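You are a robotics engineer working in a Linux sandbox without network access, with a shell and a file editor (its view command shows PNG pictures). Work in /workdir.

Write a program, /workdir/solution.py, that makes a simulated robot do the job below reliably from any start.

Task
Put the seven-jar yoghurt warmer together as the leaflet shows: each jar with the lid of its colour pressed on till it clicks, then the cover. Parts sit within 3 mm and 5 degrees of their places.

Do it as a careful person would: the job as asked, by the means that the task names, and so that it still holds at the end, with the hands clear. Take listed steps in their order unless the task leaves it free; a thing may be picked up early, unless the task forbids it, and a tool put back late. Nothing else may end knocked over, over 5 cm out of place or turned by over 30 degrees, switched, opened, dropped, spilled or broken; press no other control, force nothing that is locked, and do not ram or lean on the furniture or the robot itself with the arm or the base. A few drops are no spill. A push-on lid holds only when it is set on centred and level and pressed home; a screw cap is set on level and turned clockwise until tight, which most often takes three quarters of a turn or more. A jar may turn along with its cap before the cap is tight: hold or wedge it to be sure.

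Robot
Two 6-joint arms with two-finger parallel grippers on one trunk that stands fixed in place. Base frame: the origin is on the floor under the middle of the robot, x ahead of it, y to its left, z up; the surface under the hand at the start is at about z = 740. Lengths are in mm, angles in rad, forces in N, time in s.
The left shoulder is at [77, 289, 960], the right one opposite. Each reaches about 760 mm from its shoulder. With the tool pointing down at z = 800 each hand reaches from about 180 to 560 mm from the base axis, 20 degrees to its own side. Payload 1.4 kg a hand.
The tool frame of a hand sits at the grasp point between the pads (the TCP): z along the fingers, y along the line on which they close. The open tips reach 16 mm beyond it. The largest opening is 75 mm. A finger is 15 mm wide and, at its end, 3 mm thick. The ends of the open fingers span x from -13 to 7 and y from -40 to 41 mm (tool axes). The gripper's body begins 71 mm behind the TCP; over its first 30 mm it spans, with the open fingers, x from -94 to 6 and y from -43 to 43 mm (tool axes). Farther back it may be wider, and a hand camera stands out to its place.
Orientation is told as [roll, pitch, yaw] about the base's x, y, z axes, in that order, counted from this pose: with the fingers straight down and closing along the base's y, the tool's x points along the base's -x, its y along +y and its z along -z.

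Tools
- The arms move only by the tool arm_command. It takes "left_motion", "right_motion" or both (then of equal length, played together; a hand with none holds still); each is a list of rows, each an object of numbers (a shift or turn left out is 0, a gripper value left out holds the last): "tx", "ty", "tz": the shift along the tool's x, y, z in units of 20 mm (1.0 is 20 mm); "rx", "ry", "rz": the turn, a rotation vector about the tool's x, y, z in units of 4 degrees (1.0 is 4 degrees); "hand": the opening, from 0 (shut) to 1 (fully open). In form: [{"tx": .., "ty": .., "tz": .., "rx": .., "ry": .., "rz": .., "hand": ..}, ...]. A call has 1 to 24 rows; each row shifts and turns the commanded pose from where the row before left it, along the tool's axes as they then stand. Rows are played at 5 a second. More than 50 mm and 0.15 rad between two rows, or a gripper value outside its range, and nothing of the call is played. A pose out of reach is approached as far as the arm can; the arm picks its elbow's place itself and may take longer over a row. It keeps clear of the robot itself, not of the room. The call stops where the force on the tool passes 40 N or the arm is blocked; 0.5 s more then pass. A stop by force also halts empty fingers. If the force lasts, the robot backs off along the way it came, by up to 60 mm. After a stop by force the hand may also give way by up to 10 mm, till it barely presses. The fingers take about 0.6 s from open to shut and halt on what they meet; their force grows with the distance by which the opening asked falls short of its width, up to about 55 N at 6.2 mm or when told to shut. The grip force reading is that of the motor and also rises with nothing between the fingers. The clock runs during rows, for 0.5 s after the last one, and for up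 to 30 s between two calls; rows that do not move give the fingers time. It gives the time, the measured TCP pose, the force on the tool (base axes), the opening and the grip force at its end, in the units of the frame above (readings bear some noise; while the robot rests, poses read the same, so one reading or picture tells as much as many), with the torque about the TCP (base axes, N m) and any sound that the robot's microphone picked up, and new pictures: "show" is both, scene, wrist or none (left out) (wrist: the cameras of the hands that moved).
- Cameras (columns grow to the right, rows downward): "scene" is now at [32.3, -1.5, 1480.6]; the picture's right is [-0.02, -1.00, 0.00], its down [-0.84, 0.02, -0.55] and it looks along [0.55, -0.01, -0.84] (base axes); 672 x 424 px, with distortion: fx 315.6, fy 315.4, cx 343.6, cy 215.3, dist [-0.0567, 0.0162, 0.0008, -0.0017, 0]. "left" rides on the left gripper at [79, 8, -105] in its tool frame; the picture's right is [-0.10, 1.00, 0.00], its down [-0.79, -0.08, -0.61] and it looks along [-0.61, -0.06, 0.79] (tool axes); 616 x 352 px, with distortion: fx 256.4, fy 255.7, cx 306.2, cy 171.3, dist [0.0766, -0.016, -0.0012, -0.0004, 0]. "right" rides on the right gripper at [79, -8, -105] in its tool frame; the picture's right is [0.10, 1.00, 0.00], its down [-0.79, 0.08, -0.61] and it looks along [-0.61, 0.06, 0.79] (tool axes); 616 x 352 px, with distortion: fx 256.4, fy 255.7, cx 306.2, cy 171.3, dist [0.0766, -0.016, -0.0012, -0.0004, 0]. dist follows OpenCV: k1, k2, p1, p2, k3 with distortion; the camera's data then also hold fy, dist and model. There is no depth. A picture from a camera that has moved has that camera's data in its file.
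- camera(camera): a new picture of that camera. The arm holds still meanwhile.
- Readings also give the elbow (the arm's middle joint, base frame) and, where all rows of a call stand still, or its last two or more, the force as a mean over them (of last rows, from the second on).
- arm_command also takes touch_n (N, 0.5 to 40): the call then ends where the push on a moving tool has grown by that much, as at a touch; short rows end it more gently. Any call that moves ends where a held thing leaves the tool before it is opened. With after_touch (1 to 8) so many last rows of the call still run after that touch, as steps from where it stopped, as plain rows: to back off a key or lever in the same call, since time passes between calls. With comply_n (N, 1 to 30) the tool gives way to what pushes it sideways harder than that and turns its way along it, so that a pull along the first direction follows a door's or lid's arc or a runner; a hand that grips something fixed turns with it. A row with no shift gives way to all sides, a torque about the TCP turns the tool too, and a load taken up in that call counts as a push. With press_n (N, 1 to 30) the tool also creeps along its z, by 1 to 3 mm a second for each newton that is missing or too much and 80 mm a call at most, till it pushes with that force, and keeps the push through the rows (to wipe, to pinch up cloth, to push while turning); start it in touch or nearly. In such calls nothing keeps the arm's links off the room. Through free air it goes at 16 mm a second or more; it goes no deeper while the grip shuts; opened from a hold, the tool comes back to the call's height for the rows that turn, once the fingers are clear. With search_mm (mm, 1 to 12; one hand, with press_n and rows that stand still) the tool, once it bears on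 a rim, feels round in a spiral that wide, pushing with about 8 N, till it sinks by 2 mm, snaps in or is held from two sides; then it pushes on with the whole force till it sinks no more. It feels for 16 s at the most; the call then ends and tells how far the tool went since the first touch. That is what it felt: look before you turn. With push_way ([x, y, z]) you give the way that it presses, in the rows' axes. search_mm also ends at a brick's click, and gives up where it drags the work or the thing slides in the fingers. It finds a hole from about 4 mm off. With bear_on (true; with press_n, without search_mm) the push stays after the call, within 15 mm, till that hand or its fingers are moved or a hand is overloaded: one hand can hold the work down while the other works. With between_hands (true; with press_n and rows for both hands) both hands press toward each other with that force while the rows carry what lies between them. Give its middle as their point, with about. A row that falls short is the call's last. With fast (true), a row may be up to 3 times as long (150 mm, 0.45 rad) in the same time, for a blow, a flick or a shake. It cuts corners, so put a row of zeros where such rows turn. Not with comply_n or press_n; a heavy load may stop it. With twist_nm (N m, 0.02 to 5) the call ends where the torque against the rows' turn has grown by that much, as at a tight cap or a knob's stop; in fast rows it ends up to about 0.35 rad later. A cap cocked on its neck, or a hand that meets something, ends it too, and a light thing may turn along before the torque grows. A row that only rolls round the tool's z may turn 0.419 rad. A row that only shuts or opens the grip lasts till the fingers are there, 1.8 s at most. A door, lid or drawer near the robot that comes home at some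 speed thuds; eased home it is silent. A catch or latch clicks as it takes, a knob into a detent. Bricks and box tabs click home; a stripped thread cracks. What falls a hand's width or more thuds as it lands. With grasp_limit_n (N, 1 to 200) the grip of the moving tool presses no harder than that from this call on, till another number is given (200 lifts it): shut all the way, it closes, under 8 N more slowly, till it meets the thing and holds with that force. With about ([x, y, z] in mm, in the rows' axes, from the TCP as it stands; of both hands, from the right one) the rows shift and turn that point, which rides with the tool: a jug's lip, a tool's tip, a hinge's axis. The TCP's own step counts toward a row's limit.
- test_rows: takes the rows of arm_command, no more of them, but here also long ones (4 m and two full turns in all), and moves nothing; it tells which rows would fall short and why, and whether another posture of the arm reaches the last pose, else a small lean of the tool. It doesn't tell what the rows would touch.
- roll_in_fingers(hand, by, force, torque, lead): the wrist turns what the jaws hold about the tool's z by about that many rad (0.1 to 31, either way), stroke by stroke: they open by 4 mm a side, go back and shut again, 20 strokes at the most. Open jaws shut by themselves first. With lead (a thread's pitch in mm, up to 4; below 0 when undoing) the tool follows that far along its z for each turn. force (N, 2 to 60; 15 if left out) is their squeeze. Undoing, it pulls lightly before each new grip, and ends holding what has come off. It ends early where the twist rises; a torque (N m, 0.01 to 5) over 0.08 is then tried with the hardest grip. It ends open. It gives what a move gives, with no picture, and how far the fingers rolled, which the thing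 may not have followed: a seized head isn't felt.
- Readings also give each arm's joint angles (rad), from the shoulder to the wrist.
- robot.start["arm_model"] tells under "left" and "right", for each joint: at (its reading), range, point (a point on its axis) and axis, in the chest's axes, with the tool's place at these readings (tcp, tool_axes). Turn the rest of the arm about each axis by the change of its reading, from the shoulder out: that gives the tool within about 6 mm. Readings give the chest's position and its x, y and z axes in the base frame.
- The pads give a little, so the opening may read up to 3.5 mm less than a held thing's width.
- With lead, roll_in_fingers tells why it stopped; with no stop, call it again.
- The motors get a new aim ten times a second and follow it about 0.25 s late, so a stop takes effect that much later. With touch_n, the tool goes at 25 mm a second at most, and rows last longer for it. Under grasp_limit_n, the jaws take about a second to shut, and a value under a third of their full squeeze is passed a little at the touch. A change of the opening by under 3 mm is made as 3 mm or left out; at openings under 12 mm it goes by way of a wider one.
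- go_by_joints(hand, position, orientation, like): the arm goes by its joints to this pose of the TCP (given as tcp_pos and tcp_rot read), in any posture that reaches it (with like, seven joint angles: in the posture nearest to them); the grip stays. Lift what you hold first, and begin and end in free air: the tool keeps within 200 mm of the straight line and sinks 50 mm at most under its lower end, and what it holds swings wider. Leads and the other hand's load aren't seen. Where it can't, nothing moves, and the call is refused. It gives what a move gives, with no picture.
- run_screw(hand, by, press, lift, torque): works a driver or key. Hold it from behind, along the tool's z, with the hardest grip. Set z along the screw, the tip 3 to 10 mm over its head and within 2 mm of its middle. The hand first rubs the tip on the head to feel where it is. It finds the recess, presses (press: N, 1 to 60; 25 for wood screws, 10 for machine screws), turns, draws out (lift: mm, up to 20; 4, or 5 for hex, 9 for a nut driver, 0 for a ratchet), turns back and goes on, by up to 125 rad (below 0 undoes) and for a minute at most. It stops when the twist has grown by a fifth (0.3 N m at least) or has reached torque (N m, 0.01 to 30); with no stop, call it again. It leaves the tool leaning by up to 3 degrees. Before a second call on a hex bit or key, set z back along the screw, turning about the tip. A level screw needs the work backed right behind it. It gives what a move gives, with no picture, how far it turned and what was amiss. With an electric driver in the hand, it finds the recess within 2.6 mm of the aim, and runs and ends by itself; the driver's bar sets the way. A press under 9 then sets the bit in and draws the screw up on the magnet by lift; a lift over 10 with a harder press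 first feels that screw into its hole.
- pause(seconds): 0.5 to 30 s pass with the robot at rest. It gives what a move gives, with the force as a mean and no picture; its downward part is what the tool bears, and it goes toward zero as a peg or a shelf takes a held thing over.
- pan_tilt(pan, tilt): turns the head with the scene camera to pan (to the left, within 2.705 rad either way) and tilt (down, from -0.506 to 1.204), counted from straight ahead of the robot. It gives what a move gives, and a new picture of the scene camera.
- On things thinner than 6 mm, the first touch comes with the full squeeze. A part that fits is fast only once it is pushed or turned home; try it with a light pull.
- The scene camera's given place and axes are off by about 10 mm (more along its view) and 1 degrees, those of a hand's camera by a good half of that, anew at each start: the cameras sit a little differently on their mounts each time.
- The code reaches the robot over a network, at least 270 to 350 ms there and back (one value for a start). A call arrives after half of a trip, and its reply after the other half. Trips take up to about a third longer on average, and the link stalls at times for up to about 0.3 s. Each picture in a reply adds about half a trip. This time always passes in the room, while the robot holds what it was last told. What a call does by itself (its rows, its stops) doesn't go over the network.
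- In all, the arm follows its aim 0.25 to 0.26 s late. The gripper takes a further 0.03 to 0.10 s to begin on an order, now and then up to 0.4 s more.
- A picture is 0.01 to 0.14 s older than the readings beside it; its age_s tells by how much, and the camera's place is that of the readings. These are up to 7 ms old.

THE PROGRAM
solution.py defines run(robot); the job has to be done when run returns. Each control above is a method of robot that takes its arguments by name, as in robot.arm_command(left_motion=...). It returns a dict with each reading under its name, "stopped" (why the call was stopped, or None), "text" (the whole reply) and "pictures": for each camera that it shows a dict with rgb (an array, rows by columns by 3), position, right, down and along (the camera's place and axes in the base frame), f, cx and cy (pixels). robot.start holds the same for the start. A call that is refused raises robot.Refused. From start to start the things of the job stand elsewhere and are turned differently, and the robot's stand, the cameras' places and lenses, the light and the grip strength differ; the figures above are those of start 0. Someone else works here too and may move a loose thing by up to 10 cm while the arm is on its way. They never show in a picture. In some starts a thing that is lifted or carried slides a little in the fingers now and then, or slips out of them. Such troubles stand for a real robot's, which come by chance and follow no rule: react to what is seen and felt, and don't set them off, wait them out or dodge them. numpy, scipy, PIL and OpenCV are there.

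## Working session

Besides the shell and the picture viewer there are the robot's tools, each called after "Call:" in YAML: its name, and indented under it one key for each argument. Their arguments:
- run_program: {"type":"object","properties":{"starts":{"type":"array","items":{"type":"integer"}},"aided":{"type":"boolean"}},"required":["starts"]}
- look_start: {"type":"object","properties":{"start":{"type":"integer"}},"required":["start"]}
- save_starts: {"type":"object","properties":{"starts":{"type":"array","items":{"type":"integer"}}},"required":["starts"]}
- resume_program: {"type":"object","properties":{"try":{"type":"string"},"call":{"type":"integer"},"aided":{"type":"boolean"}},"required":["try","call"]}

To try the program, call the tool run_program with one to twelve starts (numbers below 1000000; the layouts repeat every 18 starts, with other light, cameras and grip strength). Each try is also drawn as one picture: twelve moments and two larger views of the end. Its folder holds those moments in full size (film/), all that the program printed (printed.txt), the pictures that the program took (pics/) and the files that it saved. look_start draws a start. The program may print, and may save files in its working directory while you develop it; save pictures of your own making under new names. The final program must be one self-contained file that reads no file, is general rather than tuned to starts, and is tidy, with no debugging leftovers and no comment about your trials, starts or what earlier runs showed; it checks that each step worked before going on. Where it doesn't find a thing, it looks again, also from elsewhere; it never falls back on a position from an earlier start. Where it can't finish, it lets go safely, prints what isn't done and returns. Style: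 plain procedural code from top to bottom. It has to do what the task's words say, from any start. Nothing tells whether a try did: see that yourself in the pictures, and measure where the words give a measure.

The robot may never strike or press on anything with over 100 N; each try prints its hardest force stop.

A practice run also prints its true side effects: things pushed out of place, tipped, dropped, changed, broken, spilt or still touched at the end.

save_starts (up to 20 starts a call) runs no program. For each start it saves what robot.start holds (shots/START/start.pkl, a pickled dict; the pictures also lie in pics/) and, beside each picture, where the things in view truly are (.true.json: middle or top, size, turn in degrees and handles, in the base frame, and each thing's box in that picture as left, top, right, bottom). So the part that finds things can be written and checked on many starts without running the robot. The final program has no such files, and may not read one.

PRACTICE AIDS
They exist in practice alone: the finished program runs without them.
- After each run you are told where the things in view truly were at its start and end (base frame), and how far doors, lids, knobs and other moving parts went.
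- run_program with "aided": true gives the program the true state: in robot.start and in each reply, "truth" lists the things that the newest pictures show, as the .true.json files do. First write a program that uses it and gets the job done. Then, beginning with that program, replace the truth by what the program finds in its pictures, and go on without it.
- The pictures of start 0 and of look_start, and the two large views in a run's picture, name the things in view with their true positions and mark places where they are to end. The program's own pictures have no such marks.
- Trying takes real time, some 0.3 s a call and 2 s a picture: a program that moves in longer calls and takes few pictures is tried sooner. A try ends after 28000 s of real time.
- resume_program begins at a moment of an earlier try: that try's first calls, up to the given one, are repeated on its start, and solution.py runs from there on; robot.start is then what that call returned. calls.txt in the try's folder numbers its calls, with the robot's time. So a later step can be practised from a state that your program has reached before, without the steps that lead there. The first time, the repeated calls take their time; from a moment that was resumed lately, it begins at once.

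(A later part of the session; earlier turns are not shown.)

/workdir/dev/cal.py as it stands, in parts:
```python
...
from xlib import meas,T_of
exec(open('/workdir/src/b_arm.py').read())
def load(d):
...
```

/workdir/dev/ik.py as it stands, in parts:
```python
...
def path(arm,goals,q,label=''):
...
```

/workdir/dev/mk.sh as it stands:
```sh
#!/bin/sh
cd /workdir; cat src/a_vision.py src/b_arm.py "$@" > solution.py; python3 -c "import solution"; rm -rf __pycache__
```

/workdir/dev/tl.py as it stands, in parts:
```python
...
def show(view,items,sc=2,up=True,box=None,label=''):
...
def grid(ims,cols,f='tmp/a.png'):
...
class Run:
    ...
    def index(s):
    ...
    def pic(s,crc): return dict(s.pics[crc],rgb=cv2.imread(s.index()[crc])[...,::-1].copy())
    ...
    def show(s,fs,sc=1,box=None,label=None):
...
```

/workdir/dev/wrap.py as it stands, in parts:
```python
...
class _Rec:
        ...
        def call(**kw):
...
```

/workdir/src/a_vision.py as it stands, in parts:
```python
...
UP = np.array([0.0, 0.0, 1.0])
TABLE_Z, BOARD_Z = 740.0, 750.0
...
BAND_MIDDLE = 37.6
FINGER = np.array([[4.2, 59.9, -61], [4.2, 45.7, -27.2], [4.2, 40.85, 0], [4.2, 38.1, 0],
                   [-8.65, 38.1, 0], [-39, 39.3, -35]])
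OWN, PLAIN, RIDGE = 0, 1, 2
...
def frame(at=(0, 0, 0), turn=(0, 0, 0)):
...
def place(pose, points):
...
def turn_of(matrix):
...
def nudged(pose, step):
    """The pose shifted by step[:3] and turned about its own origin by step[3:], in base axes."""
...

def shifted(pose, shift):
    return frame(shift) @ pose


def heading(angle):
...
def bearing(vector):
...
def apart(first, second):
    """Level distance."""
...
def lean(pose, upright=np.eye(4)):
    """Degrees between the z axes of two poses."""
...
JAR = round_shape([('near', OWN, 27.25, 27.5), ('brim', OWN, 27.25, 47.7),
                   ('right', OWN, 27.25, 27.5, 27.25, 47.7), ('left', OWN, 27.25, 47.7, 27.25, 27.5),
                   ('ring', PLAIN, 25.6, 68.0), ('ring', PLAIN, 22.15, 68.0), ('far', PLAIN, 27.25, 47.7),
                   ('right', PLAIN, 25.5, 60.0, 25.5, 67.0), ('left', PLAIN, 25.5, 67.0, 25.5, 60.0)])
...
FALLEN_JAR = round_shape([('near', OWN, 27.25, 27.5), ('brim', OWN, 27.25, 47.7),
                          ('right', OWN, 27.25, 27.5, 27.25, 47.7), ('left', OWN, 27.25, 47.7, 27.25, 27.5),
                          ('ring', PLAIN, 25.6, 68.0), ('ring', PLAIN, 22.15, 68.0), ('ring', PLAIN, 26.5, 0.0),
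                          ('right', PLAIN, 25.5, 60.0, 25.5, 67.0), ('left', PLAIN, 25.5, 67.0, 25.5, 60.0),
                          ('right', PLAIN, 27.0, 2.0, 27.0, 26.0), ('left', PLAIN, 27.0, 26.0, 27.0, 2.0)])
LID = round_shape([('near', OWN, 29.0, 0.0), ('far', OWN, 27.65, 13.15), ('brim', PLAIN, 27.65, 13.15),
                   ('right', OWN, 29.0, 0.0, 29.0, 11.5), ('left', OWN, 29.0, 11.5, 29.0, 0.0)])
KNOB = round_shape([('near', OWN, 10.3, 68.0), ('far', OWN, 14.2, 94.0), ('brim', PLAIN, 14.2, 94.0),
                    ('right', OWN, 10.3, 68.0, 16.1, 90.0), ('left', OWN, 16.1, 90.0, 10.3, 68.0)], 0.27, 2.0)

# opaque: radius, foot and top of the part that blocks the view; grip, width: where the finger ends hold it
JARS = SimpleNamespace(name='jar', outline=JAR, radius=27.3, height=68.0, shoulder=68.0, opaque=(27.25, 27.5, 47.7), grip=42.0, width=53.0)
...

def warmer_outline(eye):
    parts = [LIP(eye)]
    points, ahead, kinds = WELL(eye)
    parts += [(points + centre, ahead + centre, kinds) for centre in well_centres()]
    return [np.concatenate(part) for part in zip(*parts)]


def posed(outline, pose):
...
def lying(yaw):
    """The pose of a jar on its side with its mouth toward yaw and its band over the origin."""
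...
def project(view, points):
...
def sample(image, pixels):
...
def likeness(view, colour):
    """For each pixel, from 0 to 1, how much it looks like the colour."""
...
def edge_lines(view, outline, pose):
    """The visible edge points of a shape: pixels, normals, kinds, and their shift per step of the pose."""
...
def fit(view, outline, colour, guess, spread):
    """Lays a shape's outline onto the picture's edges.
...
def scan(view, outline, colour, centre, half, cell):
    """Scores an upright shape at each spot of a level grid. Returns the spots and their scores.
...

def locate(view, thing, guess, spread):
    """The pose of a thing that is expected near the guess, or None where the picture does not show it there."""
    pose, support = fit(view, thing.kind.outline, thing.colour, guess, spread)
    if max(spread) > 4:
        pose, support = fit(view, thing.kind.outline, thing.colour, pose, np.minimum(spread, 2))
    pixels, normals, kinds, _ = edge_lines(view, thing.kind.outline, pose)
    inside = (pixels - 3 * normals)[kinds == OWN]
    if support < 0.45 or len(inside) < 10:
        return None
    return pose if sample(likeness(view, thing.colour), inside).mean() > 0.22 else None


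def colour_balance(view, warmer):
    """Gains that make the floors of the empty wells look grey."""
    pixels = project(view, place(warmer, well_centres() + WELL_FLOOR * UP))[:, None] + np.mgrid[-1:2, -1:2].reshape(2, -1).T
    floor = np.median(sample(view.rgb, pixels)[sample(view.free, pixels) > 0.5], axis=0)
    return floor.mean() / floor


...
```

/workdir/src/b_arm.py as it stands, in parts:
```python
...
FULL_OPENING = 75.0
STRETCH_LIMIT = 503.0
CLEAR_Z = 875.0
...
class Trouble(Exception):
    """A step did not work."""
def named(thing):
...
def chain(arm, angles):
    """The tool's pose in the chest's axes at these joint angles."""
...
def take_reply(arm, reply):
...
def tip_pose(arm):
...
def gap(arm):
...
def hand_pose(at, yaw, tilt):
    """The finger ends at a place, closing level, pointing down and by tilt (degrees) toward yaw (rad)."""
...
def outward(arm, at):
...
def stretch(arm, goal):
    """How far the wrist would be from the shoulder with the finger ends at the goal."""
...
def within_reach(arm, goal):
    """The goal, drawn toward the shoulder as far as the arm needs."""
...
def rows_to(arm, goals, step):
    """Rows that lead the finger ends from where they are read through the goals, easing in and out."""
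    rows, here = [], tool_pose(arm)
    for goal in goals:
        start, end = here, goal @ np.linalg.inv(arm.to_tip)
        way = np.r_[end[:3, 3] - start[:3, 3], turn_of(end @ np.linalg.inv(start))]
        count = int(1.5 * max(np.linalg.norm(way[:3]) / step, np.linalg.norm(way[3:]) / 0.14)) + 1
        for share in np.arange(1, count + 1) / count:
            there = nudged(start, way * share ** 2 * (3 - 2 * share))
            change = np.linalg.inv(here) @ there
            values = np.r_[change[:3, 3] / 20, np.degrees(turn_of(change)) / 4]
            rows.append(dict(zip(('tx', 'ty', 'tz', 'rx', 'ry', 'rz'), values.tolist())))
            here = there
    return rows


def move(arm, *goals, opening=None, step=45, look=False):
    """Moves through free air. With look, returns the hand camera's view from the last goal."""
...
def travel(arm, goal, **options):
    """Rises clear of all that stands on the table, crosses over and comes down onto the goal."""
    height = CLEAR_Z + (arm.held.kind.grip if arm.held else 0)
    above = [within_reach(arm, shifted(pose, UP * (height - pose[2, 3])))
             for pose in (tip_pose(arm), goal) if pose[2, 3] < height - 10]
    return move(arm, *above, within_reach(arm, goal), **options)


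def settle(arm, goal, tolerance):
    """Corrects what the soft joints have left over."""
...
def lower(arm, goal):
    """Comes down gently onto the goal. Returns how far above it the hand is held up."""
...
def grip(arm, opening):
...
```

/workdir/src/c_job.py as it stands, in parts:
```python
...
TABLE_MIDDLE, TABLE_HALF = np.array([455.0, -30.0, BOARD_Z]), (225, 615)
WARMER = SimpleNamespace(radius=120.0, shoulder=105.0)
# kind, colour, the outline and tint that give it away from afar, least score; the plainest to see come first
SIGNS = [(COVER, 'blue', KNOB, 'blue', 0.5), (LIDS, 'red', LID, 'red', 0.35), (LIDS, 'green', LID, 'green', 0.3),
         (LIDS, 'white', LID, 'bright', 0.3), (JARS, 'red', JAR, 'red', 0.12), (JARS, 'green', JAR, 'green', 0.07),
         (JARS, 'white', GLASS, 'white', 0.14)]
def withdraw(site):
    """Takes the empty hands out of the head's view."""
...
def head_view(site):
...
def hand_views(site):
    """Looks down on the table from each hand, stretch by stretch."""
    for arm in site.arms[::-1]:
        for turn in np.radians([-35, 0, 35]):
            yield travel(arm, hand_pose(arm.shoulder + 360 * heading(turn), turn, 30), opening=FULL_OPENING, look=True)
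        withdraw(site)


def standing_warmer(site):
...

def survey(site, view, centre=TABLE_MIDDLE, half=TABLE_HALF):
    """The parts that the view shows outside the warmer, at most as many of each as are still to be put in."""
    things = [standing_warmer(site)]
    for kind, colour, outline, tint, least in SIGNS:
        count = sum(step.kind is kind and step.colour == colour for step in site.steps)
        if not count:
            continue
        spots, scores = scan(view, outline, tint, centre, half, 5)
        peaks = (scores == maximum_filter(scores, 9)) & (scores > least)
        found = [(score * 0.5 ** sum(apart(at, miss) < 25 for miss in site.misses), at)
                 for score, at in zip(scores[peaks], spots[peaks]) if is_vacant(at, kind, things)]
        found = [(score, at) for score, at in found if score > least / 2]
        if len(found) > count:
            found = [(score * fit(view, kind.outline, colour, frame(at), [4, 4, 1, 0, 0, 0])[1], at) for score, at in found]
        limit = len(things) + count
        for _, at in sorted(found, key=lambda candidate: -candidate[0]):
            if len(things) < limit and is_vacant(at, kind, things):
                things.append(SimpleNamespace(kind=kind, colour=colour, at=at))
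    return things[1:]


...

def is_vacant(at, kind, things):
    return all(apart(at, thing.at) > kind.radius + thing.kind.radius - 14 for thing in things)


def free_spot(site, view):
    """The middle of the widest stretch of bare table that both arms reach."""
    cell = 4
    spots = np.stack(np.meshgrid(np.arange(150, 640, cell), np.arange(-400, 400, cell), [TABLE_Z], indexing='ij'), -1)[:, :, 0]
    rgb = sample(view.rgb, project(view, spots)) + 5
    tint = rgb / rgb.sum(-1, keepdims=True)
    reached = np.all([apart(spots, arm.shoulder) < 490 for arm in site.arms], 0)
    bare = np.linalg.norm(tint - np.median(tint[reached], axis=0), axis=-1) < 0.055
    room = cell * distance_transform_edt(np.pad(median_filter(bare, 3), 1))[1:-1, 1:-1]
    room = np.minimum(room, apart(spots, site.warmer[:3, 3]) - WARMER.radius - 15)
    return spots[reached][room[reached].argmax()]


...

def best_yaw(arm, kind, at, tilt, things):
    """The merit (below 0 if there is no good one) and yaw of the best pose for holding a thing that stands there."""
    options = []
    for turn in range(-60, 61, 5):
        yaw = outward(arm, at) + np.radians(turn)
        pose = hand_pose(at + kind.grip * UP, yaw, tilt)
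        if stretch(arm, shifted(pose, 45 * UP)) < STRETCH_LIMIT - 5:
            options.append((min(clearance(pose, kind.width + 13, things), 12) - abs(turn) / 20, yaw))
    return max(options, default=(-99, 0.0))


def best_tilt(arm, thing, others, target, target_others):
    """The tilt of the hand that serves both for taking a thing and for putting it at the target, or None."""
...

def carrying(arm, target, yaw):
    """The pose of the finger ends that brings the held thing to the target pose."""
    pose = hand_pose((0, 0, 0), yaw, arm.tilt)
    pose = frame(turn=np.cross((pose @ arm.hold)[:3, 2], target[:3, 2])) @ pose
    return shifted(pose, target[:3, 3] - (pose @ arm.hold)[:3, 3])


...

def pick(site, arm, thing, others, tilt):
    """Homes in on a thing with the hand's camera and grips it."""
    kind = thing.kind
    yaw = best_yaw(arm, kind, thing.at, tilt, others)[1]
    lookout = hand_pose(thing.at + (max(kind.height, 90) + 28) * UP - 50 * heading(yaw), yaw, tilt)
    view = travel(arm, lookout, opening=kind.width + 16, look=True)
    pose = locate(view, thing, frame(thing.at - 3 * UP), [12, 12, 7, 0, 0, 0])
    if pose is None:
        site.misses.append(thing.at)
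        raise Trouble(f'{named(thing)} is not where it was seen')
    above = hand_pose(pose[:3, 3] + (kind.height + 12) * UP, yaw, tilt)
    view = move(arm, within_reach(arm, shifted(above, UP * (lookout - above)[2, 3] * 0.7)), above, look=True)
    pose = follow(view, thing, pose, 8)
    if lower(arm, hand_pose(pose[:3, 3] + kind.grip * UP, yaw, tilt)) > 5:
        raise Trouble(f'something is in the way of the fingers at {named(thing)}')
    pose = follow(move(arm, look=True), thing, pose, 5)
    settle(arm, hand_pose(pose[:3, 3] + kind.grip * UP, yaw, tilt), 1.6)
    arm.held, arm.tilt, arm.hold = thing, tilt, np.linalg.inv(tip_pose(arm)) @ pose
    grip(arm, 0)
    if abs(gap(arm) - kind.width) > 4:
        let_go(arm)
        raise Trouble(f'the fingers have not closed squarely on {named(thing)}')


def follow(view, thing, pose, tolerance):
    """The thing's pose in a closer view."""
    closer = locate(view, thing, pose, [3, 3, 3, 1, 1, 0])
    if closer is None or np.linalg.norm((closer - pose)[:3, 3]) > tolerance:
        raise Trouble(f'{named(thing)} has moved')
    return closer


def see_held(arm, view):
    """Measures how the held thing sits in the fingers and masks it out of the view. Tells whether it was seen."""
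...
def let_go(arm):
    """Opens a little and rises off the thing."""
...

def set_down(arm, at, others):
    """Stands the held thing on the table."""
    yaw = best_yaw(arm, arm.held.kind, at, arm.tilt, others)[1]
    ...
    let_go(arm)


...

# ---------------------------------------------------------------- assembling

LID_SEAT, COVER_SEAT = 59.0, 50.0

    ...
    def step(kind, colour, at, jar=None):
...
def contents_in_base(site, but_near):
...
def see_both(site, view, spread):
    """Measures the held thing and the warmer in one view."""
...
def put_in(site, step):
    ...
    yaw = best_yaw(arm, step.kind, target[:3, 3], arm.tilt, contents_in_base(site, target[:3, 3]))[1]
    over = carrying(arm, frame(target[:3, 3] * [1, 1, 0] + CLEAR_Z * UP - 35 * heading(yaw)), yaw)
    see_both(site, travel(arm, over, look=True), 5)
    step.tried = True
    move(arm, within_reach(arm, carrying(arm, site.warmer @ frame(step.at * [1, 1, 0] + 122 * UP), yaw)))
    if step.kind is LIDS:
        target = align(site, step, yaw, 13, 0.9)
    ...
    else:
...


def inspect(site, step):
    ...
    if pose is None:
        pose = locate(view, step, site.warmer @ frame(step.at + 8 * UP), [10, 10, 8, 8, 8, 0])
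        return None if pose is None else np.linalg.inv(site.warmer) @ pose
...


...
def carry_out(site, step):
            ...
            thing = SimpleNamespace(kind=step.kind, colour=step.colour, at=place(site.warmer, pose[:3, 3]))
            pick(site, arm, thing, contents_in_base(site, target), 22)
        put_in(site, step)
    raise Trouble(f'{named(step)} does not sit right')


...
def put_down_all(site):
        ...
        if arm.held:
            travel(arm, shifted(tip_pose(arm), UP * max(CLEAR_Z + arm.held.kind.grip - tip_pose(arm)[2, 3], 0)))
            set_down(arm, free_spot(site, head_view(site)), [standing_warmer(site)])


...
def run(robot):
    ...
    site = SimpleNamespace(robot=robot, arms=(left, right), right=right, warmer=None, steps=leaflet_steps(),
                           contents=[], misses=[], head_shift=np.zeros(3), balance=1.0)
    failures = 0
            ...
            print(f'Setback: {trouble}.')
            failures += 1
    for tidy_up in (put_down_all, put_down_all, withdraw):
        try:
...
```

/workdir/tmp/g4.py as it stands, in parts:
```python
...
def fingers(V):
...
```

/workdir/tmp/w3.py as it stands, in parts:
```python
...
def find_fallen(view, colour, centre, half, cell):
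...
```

```bash
cd /workdir && python3 - <<'E'
p='/workdir/src/a_vision.py'; s=open(p).read()
old=s[s.index("# opaque: radius"):s.index("def warmer_outline")]
s=s.replace(old,'''# shoulder: height of the rim; opaque: radius, foot and top of the part that blocks the view;
# grip, width: how high and how wide the finger ends hold it
JARS = SimpleNamespace(name='jar', outline=JAR, radius=27.3, height=68.0, shoulder=68.0,
                       opaque=(27.25, 27.5, 47.7), grip=42.0, width=53.0)
FALLEN = SimpleNamespace(name='jar', outline=FALLEN_JAR, radius=27.3, height=54.5, shoulder=68.0,
                         opaque=(27.25, 27.5, 47.7), grip=19.0, width=53.0)
LIDS = SimpleNamespace(name='lid', outline=LID, radius=29.0, height=13.2, shoulder=13.2,
                       opaque=(29.0, 0.0, 12.5), grip=4.3, width=57.0)
COVER = SimpleNamespace(name='cover', outline=KNOB, radius=117.0, height=94.0, shoulder=66.0,
                        opaque=(14.0, 68.0, 94.0), grip=77.0, width=31.0)
WARMER = SimpleNamespace(radius=120.0, height=105.0, shoulder=105.0)


''')
s=s.replace('''def shifted(pose, shift):''','''def way_between(start, end):
    """The step that nudges the first pose onto the second."""
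    return np.r_[end[:3, 3] - start[:3, 3], turn_of(end @ np.linalg.inv(start))]


def shifted(pose, shift):''')
s=s.replace('''def locate(view, thing, guess, spread):''','''def find_fallen(view, colour, centre, half):
    """Looks for jars on their sides. Returns the likeliest as (merit, support, pose), the best first."""
    yaws = np.radians(np.arange(0, 180, 18))
    spots, scores = zip(*(scan(view, posed(FALLEN_JAR, lying(yaw)), colour, centre, half, 5) for yaw in yaws))
    best, found = np.max(scores, 0), []
    peaks = np.argwhere((best == maximum_filter(best, 7)) & (best > 0.05))
    for i, j in sorted(peaks, key=lambda peak: -best[tuple(peak)])[:5]:
        for yaw in yaws[np.argmax(np.array(scores)[:, i, j])] + np.array([0, np.pi]):
            pose, _ = fit(view, FALLEN_JAR, colour, shifted(lying(yaw), spots[0][i, j]), [5, 5, 6, 2, 2, 8])
            pose, support = fit(view, FALLEN_JAR, colour, pose, [2, 2, 2, 1, 1, 2])
            found.append((best[i, j] * support, support, pose))
    return sorted(found, key=lambda candidate: -candidate[0])


def locate(view, thing, guess, spread):''')
open(p,'w').write(s)

p='/workdir/src/b_arm.py'; s=open(p).read()
s=s.replace('''        start, end = here, goal @ np.linalg.inv(arm.to_tip)
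        way = np.r_[end[:3, 3] - start[:3, 3], turn_of(end @ np.linalg.inv(start))]
''','''        start, way = here, way_between(here, goal @ np.linalg.inv(arm.to_tip))
''')
s=s.replace('''    """Rises clear of all that stands on the table, crosses over and comes down onto the goal."""
    height = CLEAR_Z + (arm.held.kind.grip if arm.held else 0)
    above = [within_reach(arm, shifted(pose, UP * (height - pose[2, 3])))
             for pose in (tip_pose(arm), goal) if pose[2, 3] < height - 10]
''','''    """Takes the empty hand up clear of all that stands on the table, across, and down onto the goal."""
    above = [within_reach(arm, shifted(pose, UP * (CLEAR_Z - pose[2, 3])))
             for pose in (tip_pose(arm), goal) if pose[2, 3] < CLEAR_Z - 10]
''')
open(p,'w').write(s)

p='/workdir/src/c_job.py'; s=open(p).read()
s=s.replace("WARMER = SimpleNamespace(radius=120.0, shoulder=105.0)\n","RELAY_SPOT, RIGHTING_SPOT = (320.0, 70.0, TABLE_Z), (275.0, -190.0, TABLE_Z)\n")
s=s.replace("hand_pose(arm.shoulder + 360 * heading(turn), turn, 30)","hand_pose(arm.shoulder + 330 * heading(turn), turn, 10)")
a,b=s.index("def survey("),s.index("def is_vacant")
s=s[:a]+'''def survey(site, view):
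    """The parts that the view shows outside the warmer, at most as many of each as are still to be put in."""
    things = [standing_warmer(site)]
    for kind, colour, outline, tint, least in SIGNS:
        count = sum(step.kind is kind and step.colour == colour for step in site.steps)
        if not count:
            continue
        spots, scores = scan(view, outline, tint, TABLE_MIDDLE, TABLE_HALF, 5)
        peaks = (scores == maximum_filter(scores, 9)) & (scores > least)
        found = [(score * fit(view, kind.outline, colour, frame(at), [4, 4, 1, 0, 0, 0])[1], at)
                 for score, at in zip(scores[peaks], spots[peaks]) if is_vacant(at, kind, things)]
        if kind is JARS and site.upset:
            found += [(merit, place(pose, BAND_MIDDLE * UP) - JARS.radius * UP)
                      for merit, support, pose in find_fallen(view, colour, TABLE_MIDDLE, TABLE_HALF) if support > 0.4]
        found = [(sum(apart(at, miss) < 25 for miss in site.misses), merit, at) for merit, at in found]
        limit = len(things) + count
        for misses, _, at in sorted(found, key=lambda candidate: -candidate[1] * 0.3 ** candidate[0]):
            if len(things) < limit and misses < 2 and is_vacant(at, kind, things):
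                things.append(SimpleNamespace(kind=kind, colour=colour, at=at))
    return things[1:]


def seek(site, step, view):
    """Finds the nearest part for the step, from the hands if the head's view shows none; notes what else stands about."""
    things = []
    for view in itertools.chain([view], hand_views(site)):
        seen = survey(site, view)
        matches = [thing for thing in seen if thing.kind is step.kind and thing.colour == step.colour]
        things += [thing for thing in seen if is_vacant(thing.at, thing.kind, things)]
        if matches:
            withdraw(site)
            thing = min(matches, key=lambda match: apart(match.at, site.right.shoulder))
            site.around = [other for other in things if apart(other.at, thing.at) > 25] + [standing_warmer(site)]
            return thing
    raise Trouble(f'{named(step)} is not seen')


'''+s[b:]
a,b=s.index("def free_spot("),s.index("def best_yaw")
s=s[:a]+'''def free_spot(site, view, kind, wish):
    """A spot of bare table near the wished one, with room for a thing and the fingers."""
    cell = 4
    spots = np.stack(np.meshgrid(np.arange(150, 640, cell), np.arange(-500, 400, cell), [TABLE_Z], indexing='ij'), -1)[:, :, 0]
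    rgb = sample(view.rgb, project(view, spots)) + 5
    tint = rgb / rgb.sum(-1, keepdims=True)
    bare = np.linalg.norm(tint - np.median(tint[apart(spots, RELAY_SPOT) < 130], axis=0), axis=-1) < 0.055
    room = cell * distance_transform_edt(np.pad(median_filter(bare, 3), 1))[1:-1, 1:-1]
    room = np.minimum(room, apart(spots, site.warmer[:3, 3]) - WARMER.radius - 15)
    merit = np.minimum(room, kind.radius + 45) - 0.25 * apart(spots, wish)
    return spots.reshape(-1, 3)[merit.argmax()]


# ---------------------------------------------------------------- planning the hand's pose

BODY = np.array([[5, 45, -87], [-95, 45, -87], [95, 25, -108], [95, 0, -108]])
STAND_X, STAND_Z = 165.0, 895.0


def hand_points(pose, opening):
    """The corners of the fingers, the gripper's body and its camera."""
    half = np.vstack([FINGER - [0, (FULL_OPENING - opening) / 2, 0], BODY])
    return place(pose, np.vstack([half, half * [1, -1, 1]]))


def clearance(pose, opening, things):
    """The least gap between the hand and the things, the table or the robot's stand."""
    points = hand_points(pose, opening)
    gaps = [np.maximum(points[:, 0] - STAND_X, points[:, 2] - STAND_Z), place(pose, BODY)[:, 2] - BOARD_Z]
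    for thing in things:
        level, height = apart(points, thing.at), points[:, 2] - thing.at[2]
        gaps.append(np.max([level - thing.kind.radius, height - thing.kind.shoulder], 0))
    return np.concatenate(gaps).min()


def passing_height(arm, pose, things, margin):
    """How high the finger ends have to be, near this pose, for the hand and its load to pass over the things."""
    kind = arm.held.kind
    ring = kind.radius * heading(np.linspace(0, 2 * np.pi, 24))
    load = place(pose @ arm.hold, np.vstack([ring, ring / 2, ring + kind.shoulder * UP]))
    points = np.vstack([hand_points(pose, kind.width), load])
    tops = [np.where(apart(points, thing.at) < thing.kind.radius + margin, thing.at[2] + thing.kind.height, BOARD_Z)
            for thing in things]
    return pose[2, 3] + (np.max(tops, 0) - points[:, 2]).max() + 18


'''+s[b:]
s=s.replace('''def carrying(arm, target, yaw):''','''def upright_grasp(kind, yaw, tilt):
    return lambda pose: hand_pose(pose[:3, 3] + kind.grip * UP, yaw, tilt)


def side_grasp(way, roll, tilt):
    """The hand across a lying jar, heading toward its mouth (way 1) or its foot (-1), and rolled about its axis."""
    def grasp(pose):
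        yaw = bearing(way * pose[:3, 2])
        across = frame(turn=np.radians(roll) * heading(yaw)) @ hand_pose((FALLEN.grip - FALLEN.radius) * UP, yaw, tilt)
        return shifted(across, place(pose, BAND_MIDDLE * UP))
    return grasp


def best_side_grasp(arm, pose, things):
    """The way, roll and tilt for taking a lying jar."""
    options = []
    for way, roll, tilt in itertools.product((1, -1), range(-30, 31, 6), range(0, 41, 8)):
        hand = side_grasp(way, roll, tilt)(pose)
        facing = way * pose[:3, 2] @ heading(outward(arm, pose[:3, 3]))
        if facing > -0.2 and stretch(arm, shifted(hand, 50 * UP)) < STRETCH_LIMIT - 10:
            options.append((min(clearance(hand, 66, things), 10) - abs(roll) / 8 - abs(tilt - 16) / 8, way, roll, tilt))
    if not options:
        raise Trouble('a fallen jar is out of reach')
    return max(options)[1:]


def carrying(arm, target, yaw):''')
a,b=s.index("def pick("),s.index("def follow(")
s=s[:a]+'''def sight(site, arm, thing, yaw, tilt):
    """Looks at a thing from close by and returns its pose; a jar may turn out to be lying."""
    lookout = hand_pose(thing.at + (max(thing.kind.height, 90) + 28) * UP - 50 * heading(yaw), yaw, tilt)
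    view = travel(arm, lookout, opening=thing.kind.width + 16, look=True)
    pose = locate(view, thing, frame(thing.at - 3 * UP), [12, 12, 7, 0, 0, 0])
    if pose is None and thing.kind is JARS:
        pose = sight_fallen(view, thing)
    if pose is None:
        site.misses.append(thing.at)
        raise Trouble(f'{named(thing)} is not where it was seen')
    return pose


def sight_fallen(view, jar):
    found = find_fallen(view, jar.colour, jar.at, (50, 50))
    return found[0][2] if found and found[0][1] > 0.5 else None


def pick(arm, thing, pose, grasp, tilt):
    """Homes in on a thing seen at the pose and grips it; grasp gives the hand's pose for the thing's."""
    kind, across = thing.kind, grasp(pose)[:3, 1]
    above = shifted(grasp(pose), (kind.height - kind.grip + 12) * (UP - across[2] * across))
    over = within_reach(arm, shifted(above, 0.7 * UP * max(tip_pose(arm)[2, 3] - above[2, 3], 0)))
    pose = follow(move(arm, over, above, look=True), thing, pose, 9)
    if lower(arm, grasp(pose)) > 5:
        raise Trouble(f'something is in the way of the fingers at {named(thing)}')
    pose = follow(move(arm, look=True), thing, pose, 5)
    settle(arm, grasp(pose), 1.6)
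    arm.held, arm.tilt, arm.hold = thing, tilt, np.linalg.inv(tip_pose(arm)) @ pose
    grip(arm, 0)
    if abs(gap(arm) - kind.width) > 4:
        let_go(arm)
        raise Trouble(f'the fingers have not closed squarely on {named(thing)}')


'''+s[b:]
s=s.replace("closer = locate(view, thing, pose, [3, 3, 3, 1, 1, 0])","closer = locate(view, thing, pose, [3, 3, 3, 1, 1, 2 * (thing.kind is FALLEN)])")
a,b=s.index("def set_down("),s.index("# ---------------------------------------------------------------- assembling")
s=s[:a]+'''def carry(arm, goal, things):
    """Takes the held thing to the goal, no higher than the things on the way call for. Returns the view from there."""
    start = tip_pose(arm)
    way = way_between(start, goal)
    shares = np.linspace(0, 1, int(max(np.linalg.norm(way[:3]) / 26, np.linalg.norm(way[3:]) / 0.085)) + 2)
    poses, gone = [nudged(start, way * share) for share in shares], shares * apart(way[:3], 0)
    heights = [passing_height(arm, pose, things, min(4 + far / 3, 20)) for pose, far in zip(poses, gone)]
    heights = np.max(heights - np.maximum(abs(gone - gone[:, None]) - 26, 0), 1)
    poses = [within_reach(arm, shifted(pose, UP * (height - pose[2, 3]))) for pose, height in zip(poses, heights)]
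    return move(arm, *poses, within_reach(arm, goal), look=True)


def set_down(site, arm, at):
    """Puts the held thing on the table: standing, or lying crosswise if the hand holds it on its side."""
    axis = (hand_pose(at, np.pi / 2, arm.tilt) @ arm.hold)[:3, 2]
    if axis[2] > 0.7:
        target, yaw = frame(at), best_yaw(arm, arm.held.kind, at, arm.tilt, site.around)[1]
    else:
        target, yaw = shifted(lying(np.sign(axis[1]) * np.pi / 2), at), np.pi / 2
    see_held(arm, carry(arm, carrying(arm, shifted(target, 30 * UP), yaw), site.around))
    lower(arm, carrying(arm, shifted(target, -12 * UP), yaw))
    let_go(arm)


def stand_up(site, arm, colour, pose, view):
    """Lays a fallen jar where there is room, takes it again with the hand leaning back, and turns it upright."""
    jar = SimpleNamespace(kind=FALLEN, colour=colour, at=free_spot(site, view, FALLEN, RIGHTING_SPOT))
    way, roll, tilt = best_side_grasp(arm, pose, site.around)
    pick(arm, jar, pose, side_grasp(way, roll, tilt), tilt)
    set_down(site, arm, jar.at)
    travel(arm, hand_pose(jar.at + 140 * UP, 0, 0))
    pose = sight_fallen(move(arm, hand_pose(jar.at + 100 * UP, way * np.pi / 2, -38), opening=FULL_OPENING, look=True), jar)
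    if pose is None or way * pose[1, 2] < 0.8:
        raise Trouble(f'{named(jar)} has rolled away')
    pick(arm, jar, pose, side_grasp(1, 0, -38), 90 - 38)
    set_down(site, arm, free_spot(site, view, JARS, RELAY_SPOT))


def fetch(site, step):
    """Gets the step's thing into the right hand, by way of the table's middle where it is out of reach or lying."""
    target = place(site.warmer, step.at)
    for _ in range(3):
        view = head_view(site)
        arm, thing, spot = site.right, seek(site, step, view), None
        tilt = best_tilt(arm, thing, site.around, target, contents_in_base(site, target))
        if not tilt:
            arm = min(site.arms, key=lambda arm: apart(thing.at, arm.shoulder))
            spot = free_spot(site, view, thing.kind, RELAY_SPOT)
            tilt = best_tilt(arm, thing, site.around, spot, site.around)
        if not tilt:
            site.misses.append(thing.at)
            break
        yaw = best_yaw(arm, thing.kind, thing.at, tilt, site.around)[1]
        pose = sight(site, arm, thing, yaw, tilt)
        if lean(pose) > 45:
            stand_up(site, site.right, thing.colour, pose, view)
            continue
        pick(arm, thing, pose, upright_grasp(thing.kind, yaw, tilt), tilt)
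        if spot is None:
            return
        set_down(site, arm, spot)
    raise Trouble(f'{named(step)} is out of reach')


'''+s[b:]
s=s.replace("LID_SEAT, COVER_SEAT = 59.0, 50.0","LID_SEAT, COVER_SEAT = 59.0, 48.0")
s=s.replace('''    over = carrying(arm, frame(target[:3, 3] * [1, 1, 0] + CLEAR_Z * UP - 35 * heading(yaw)), yaw)
    see_both(site, travel(arm, over, look=True), 5)
    step.tried = True
    move(arm, within_reach(arm, carrying(arm, site.warmer @ frame(step.at * [1, 1, 0] + 122 * UP), yaw)))
''','''    over = step.at * [1, 1, 0] + (WARMER.height + 18) * UP
    step.tried = True
    see_both(site, carry(arm, carrying(arm, frame(place(site.warmer, over) - 35 * heading(yaw)), yaw), site.around), 5)
    move(arm, within_reach(arm, carrying(arm, site.warmer @ frame(over), yaw)))
''')
s=s.replace('''            pick(site, arm, thing, contents_in_base(site, target), 22)
''','''            yaw = best_yaw(arm, step.kind, thing.at, 22, contents_in_base(site, target))[1]
            move(arm, opening=step.kind.width + 12)
            pick(arm, thing, site.warmer @ pose, upright_grasp(step.kind, yaw, 22), 22)
''')
s=s.replace('''            travel(arm, shifted(tip_pose(arm), UP * max(CLEAR_Z + arm.held.kind.grip - tip_pose(arm)[2, 3], 0)))
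            set_down(arm, free_spot(site, head_view(site)), [standing_warmer(site)])
''','''            set_down(site, arm, free_spot(site, head_view(site), arm.held.kind, RELAY_SPOT))
''')
s=s.replace("contents=[], misses=[], head_shift","contents=[], around=[], misses=[], upset=False, head_shift")
s=s.replace('''            failures += 1
''','''            failures, site.upset = failures + 1, True
''')
open(p,'w').write(s)
E
cat > dev/res.py <<'E'
# usage: res.py RUNDIR CALL  -> prints a snippet that restores the state of that run at that call (for resume_program)
import sys,pickle,base64,glob
d=glob.glob('/workdir/runs/*'+sys.argv[1])[0]; call=int(sys.argv[2])
E=pickle.load(open(d+'/ev.pkl','rb')); L=pickle.load(open(d+'/rec.pkl','rb'))[0]
st=None
for e in E:
    for when,a in ((e['first'],e['args']),(e['last'],e['after'])):
        if when<=call and a and isinstance(a[0],dict) and 'steps' in a[0] and a[0]['warmer'] is not None and (st is None or when>=st[0]): st=(when,a[0])
S=st[1]
blob=dict(model=L[0][2]['arm_model'],pics=L[0][2]['pictures'],start={k:v for k,v in L[0][2].items() if k not in('truth',)},
  arms={a['name']:{k:a[k] for k in('errors','eye','balance','shoulder')} for a in S['arms']},site={k:S[k] for k in('warmer','head_shift','balance')},
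  ats=[c['at'] for c in S['contents']])
print('''

import pickle as _pk, base64 as _b64
_ST=_pk.loads(_b64.b64decode(%r))
_make_arm=make_arm
def make_arm(robot,name):
    arm=_make_arm(SimpleNamespace(start=_ST['start']),name); arm.robot=robot; vars(arm).update(_ST['arms'][name])
    take_reply(arm,robot.pause(seconds=0.5)); return arm
def set_up(site):
    vars(site).update(_ST['site']); site.upset=%s
    for at in _ST['ats']:
        site.steps[0].at=at; site.contents.append(site.steps.pop(0))
    if %s: del site.steps[%s:]
''' % (base64.b64encode(pickle.dumps(blob)),'True' if 'u' in sys.argv[3:] else 'False',any(x.isdigit() for x in sys.argv[3:]),([x for x in sys.argv[3:] if x.isdigit()]+['0'])[0]))
E
python3 dev/res.py 015_start1 115 u 1 > tmp/res.py; dev/mk.sh src/c_job.py tmp/res.py dev/wrap.py; sed -n '113,118p' runs/015_start1/calls.txt | cut -c1-120
```

```text
113 299.3 s arm_command
114 301.6 s arm_command
115 305.0 s arm_command
116 305.4 s camera
117 314.0 s camera
118 318.5 s arm_command
```

Call:
resume_program:
  try: "015_start1"
  call: 115
  aided: true

```text
start 1: the program ran to its end; ended at 573 s after 57 calls; force stops 0; side effects: none; picture: runs/016_start1/film.png
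truly, at the start (base frame, mm): jar warmer middle [535.0, -154.0, 769.0], turned -82.0 degrees; white banded jar middle [425.0, -343.0, 784.0], turned -90.0 degrees; red banded jar middle [425.0, -421.0, 784.0], turned -90.0 degrees; green banded jar middle [520.0, -343.0, 784.0], turned -90.0 degrees; red banded jar middle [425.0, -499.0, 784.0], turned -90.0 degrees; green banded jar middle [520.0, -421.0, 784.0], turned -90.0 degrees; red banded jar middle [615.0, -343.0, 784.0], turned -90.0 degrees; green banded jar middle [615.0, -421.0, 784.0], turned -90.0 degrees; warmer cover middle [494.0, 299.0, 797.0], turned -104.0 degrees; white snap lid middle [520.0, -499.0, 756.0], turned -90.0 degrees; red snap lid middle [425.0, -577.0, 756.0], turned -90.0 degrees; green snap lid middle [520.0, -577.0, 756.0], turned -90.0 degrees; red snap lid middle [425.0, 467.0, 756.0], turned -104.0 degrees; green snap lid middle [615.0, -577.0, 756.0], turned -90.0 degrees; red snap lid middle [615.0, -499.0, 756.0], turned -90.0 degrees; green snap lid middle [635.0, 414.0, 756.0], turned -104.0 degrees
truly, at the end (base frame, mm): jar warmer middle [535.0, -154.0, 769.0], turned -82.0 degrees; white banded jar middle [537.0, -153.0, 806.0], turned -61.0 degrees; red banded jar middle [510.0, -221.0, 806.0], turned -62.0 degrees; green banded jar middle [466.0, -164.0, 806.0], turned -68.0 degrees; red banded jar middle [608.0, -144.0, 806.0], turned -50.0 degrees; green banded jar middle [580.0, -210.0, 806.0], turned -81.0 degrees; red banded jar middle [493.0, -97.0, 806.0], turned -81.0 degrees; green banded jar middle [572.0, -471.0, 777.0], turned -21.0 degrees; warmer cover middle [494.0, 299.0, 797.0], turned -104.0 degrees; white snap lid middle [495.0, -508.0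, 756.0], turned -93.0 degrees; red snap lid middle [425.0, -577.0, 756.0], turned -90.0 degrees; green snap lid middle [520.0, -577.0, 756.0], turned -90.0 degrees; red snap lid middle [425.0, 467.0, 756.0], turned -104.0 degrees; green snap lid middle [615.0, -577.0, 756.0], turned -90.0 degrees; red snap lid middle [621.0, -502.0, 756.0], turned -89.0 degrees; green snap lid middle [635.0, 414.0, 756.0], turned -104.0 degrees
Setback: the green jar has moved.
Setback: the green jar has moved.
Setback: the green jar has moved.
Setback: the green jar has moved.
Setback: the green jar has moved.
Setback: the green jar has moved.
Setback: the green jar has moved.
Not in place: the green jar.
cpu 117 calls 58
```

```bash
cd /workdir && python3 dev/lg.py 016_start1 3 9 | grep -v survey | grep -v "^ *find_fallen" | cut -c1-170; cat > dev/sh.py <<'E'
# usage: sh.py RUN scale cols call[:k] ...  -> tmp/a.png with the call's fits (last, or k-th, or all with ':a')
import sys; sys.path.insert(0,'/workdir/dev')
from tl import *
R=Run(glob.glob('/workdir/runs/*'+sys.argv[1])[0]); sc=float(sys.argv[2]); ims=[]
if os.path.exists('/workdir/tmp/a.png'): os.remove('/workdir/tmp/a.png')
for a in sys.argv[4:]:
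    c,k=(a.split(':')+['-1'])[:2]; fs=[f for f in R.fits if f['call']==int(c)]
    if k=='n' or not fs:
        p=R.pic(list(R.log[int(c)][2]['pictures'].values())[0]['crc']); im=p['rgb']; im=im[::-1,::-1] if im.shape[0]==352 else im
        ims.append(cv2.resize(im,None,fx=sc,fy=sc,interpolation=cv2.INTER_CUBIC)); continue
    ims.append(R.show(fs if k=='a' else fs[int(k)],sc,None if sc<1.6 else (420,340)))
grid(ims,int(sys.argv[3]),'/workdir/tmp/a.png')
E
python3 dev/sh.py 016_start1 1 2 6 7
```

```text
3 0s carry_out>fetch>head_view
4 321s sight>travel.m r12 [524.9 -459. 886.4] F[-2 0 0] g69.1
  sight JAR 0.18 n223 [557.2 -487.9 743.9] d[-20. -14.3 -0.8] lean 0.0
  sight JAR 0.19 n223 [556.9 -487.9 744.2] d[-0.3 -0. 0.3] lean 0.0
5 327s stand_up>pick.m r21 [556.3 -471.4 825.6] F[-1 0 1] g69.1 |gj 572,-471,740 t90
  follow FALL 0.68 n282 [580.8 -442.4 774.3] d[-2.7 0.7 1.3] lean 89.5
6 331s stand_up>pick>lower r12 [569.8 -476.3 784.2] F[-2 0 1] g69.1 |gj 572,-471,740 t90
7 332s stand_up>pick.m r2 [569.8 -476.3 784.2] F[-2 1 0] g69.1 |gj 572,-471,740 t90
  follow FALL 0.68 n282 [580.9 -440.3 775.2] d[0.1 2.1 1. ] lean 89.7
8 338s withdraw>travel.m r24 [255.4 -492.7 982.6] F[0 0 -1] g69.1Traceback (most recent call last):
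  File "/workdir/dev/sh.py", line 9, in <module>
    p=R.pic(list(R.log[int(c)][2]['pictures'].values())[0]['crc']); im=p['rgb']; im=im[::-1,::-1] if im.shape[0]==352 else im
            ~~~~~~~~~~~~~~~~~~~~~~~~~~~~~~~~~~~~~~~~~~~^^^
IndexError: list index out of range
```

View /workdir/tmp/a.png

```text
The path /workdir/tmp/a.png does not exist. Please provide a valid path.
```

```bash
cd /workdir && python3 dev/sh.py 016_start1 1 2 5 7
```

```text
(no output)
```

View /workdir/tmp/a.png

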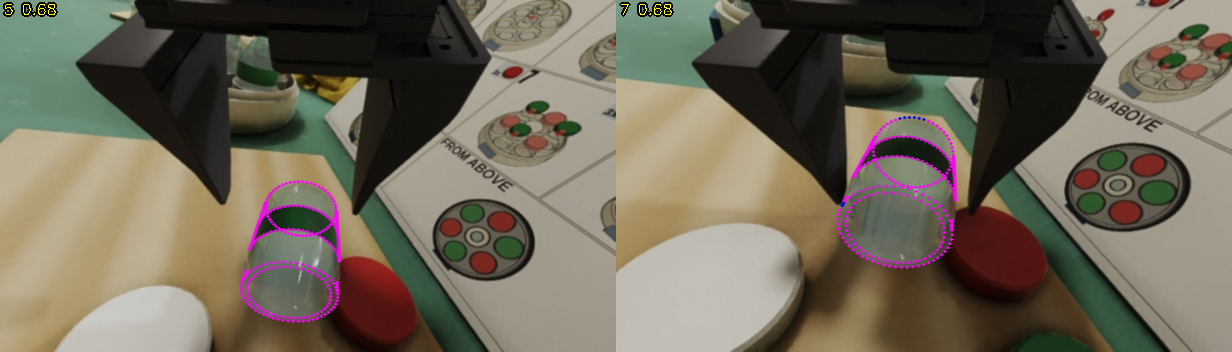

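```bash
cd /workdir && python3 - <<'E'
p='/workdir/src/a_vision.py'; s=open(p).read()
a,b=s.index("def locate("),s.index("def colour_balance")
s=s[:a]+'''def locate(view, thing, guess, spread):
    """The pose of a thing that is expected near the guess, or None where the picture does not show it there."""
    pose, support = fit(view, thing.kind.outline, thing.colour, guess, spread)
    if max(spread) > 4:
        pose, support = fit(view, thing.kind.outline, thing.colour, pose, np.minimum(spread, 2))
    return pose if support > 0.45 else None


def identify(view, thing, guess, spread):
    """Like locate, for a thing that has yet to show that it has the right colour."""
    pose = locate(view, thing, guess, spread)
    if pose is None:
        return None
    pixels, normals, kinds, _ = edge_lines(view, thing.kind.outline, pose)
    inside = (pixels - 3 * normals)[kinds == OWN]
    return pose if len(inside) > 10 and sample(likeness(view, thing.colour), inside).mean() > 0.22 else None


'''+s[b:]
open(p,'w').write(s)
p='/workdir/src/c_job.py'; s=open(p).read()
s=s.replace("pose = locate(view, thing, frame(thing.at - 3 * UP)","pose = identify(view, thing, frame(thing.at - 3 * UP)")
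s=s.replace("pose = locate(view, step, site.warmer","pose = identify(view, step, site.warmer")
open(p,'w').write(s)
E
dev/mk.sh src/c_job.py tmp/res.py dev/wrap.py
```

```text
(no output)
```

Call:
resume_program:
  try: "015_start1"
  call: 115
  aided: true

```text
start 1: the program ran to its end; ended at 537 s after 59 calls; force stops 0; side effects: none; picture: runs/017_start1/film.png
truly, at the start (base frame, mm): jar warmer middle [535.0, -154.0, 769.0], turned -82.0 degrees; white banded jar middle [425.0, -343.0, 784.0], turned -90.0 degrees; red banded jar middle [425.0, -421.0, 784.0], turned -90.0 degrees; green banded jar middle [520.0, -343.0, 784.0], turned -90.0 degrees; red banded jar middle [425.0, -499.0, 784.0], turned -90.0 degrees; green banded jar middle [520.0, -421.0, 784.0], turned -90.0 degrees; red banded jar middle [615.0, -343.0, 784.0], turned -90.0 degrees; green banded jar middle [615.0, -421.0, 784.0], turned -90.0 degrees; warmer cover middle [494.0, 299.0, 797.0], turned -104.0 degrees; white snap lid middle [520.0, -499.0, 756.0], turned -90.0 degrees; red snap lid middle [425.0, -577.0, 756.0], turned -90.0 degrees; green snap lid middle [520.0, -577.0, 756.0], turned -90.0 degrees; red snap lid middle [425.0, 467.0, 756.0], turned -104.0 degrees; green snap lid middle [615.0, -577.0, 756.0], turned -90.0 degrees; red snap lid middle [615.0, -499.0, 756.0], turned -90.0 degrees; green snap lid middle [635.0, 414.0, 756.0], turned -104.0 degrees
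truly, at the end (base frame, mm): jar warmer middle [535.0, -154.0, 769.0], turned -82.0 degrees; white banded jar middle [537.0, -153.0, 806.0], turned -61.0 degrees; red banded jar middle [510.0, -221.0, 806.0], turned -62.0 degrees; green banded jar middle [466.0, -164.0, 806.0], turned -68.0 degrees; red banded jar middle [608.0, -144.0, 806.0], turned -50.0 degrees; green banded jar middle [580.0, -210.0, 806.0], turned -81.0 degrees; red banded jar middle [493.0, -97.0, 806.0], turned -81.0 degrees; green banded jar middle [566.0, -87.0, 806.0], turned 4.0 degrees; warmer cover middle [494.0, 299.0, 797.0], turned -104.0 degrees; white snap lid middle [495.0, -508.0, 756.0], turned -93.0 degrees; red snap lid middle [425.0, -577.0, 756.0], turned -90.0 degrees; green snap lid middle [520.0, -577.0, 756.0], turned -90.0 degrees; red snap lid middle [425.0, 467.0, 756.0], turned -104.0 degrees; green snap lid middle [615.0, -577.0, 756.0], turned -90.0 degrees; red snap lid middle [621.0, -502.0, 756.0], turned -89.0 degrees; green snap lid middle [635.0, 414.0, 756.0], turned -104.0 degrees
Setback: the green jar is not where it was seen.
Setback: the green jar is not where it was seen.
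Setback: the green jar is not in the fingers.
The warmer is put together.
cpu 81 calls 60
```

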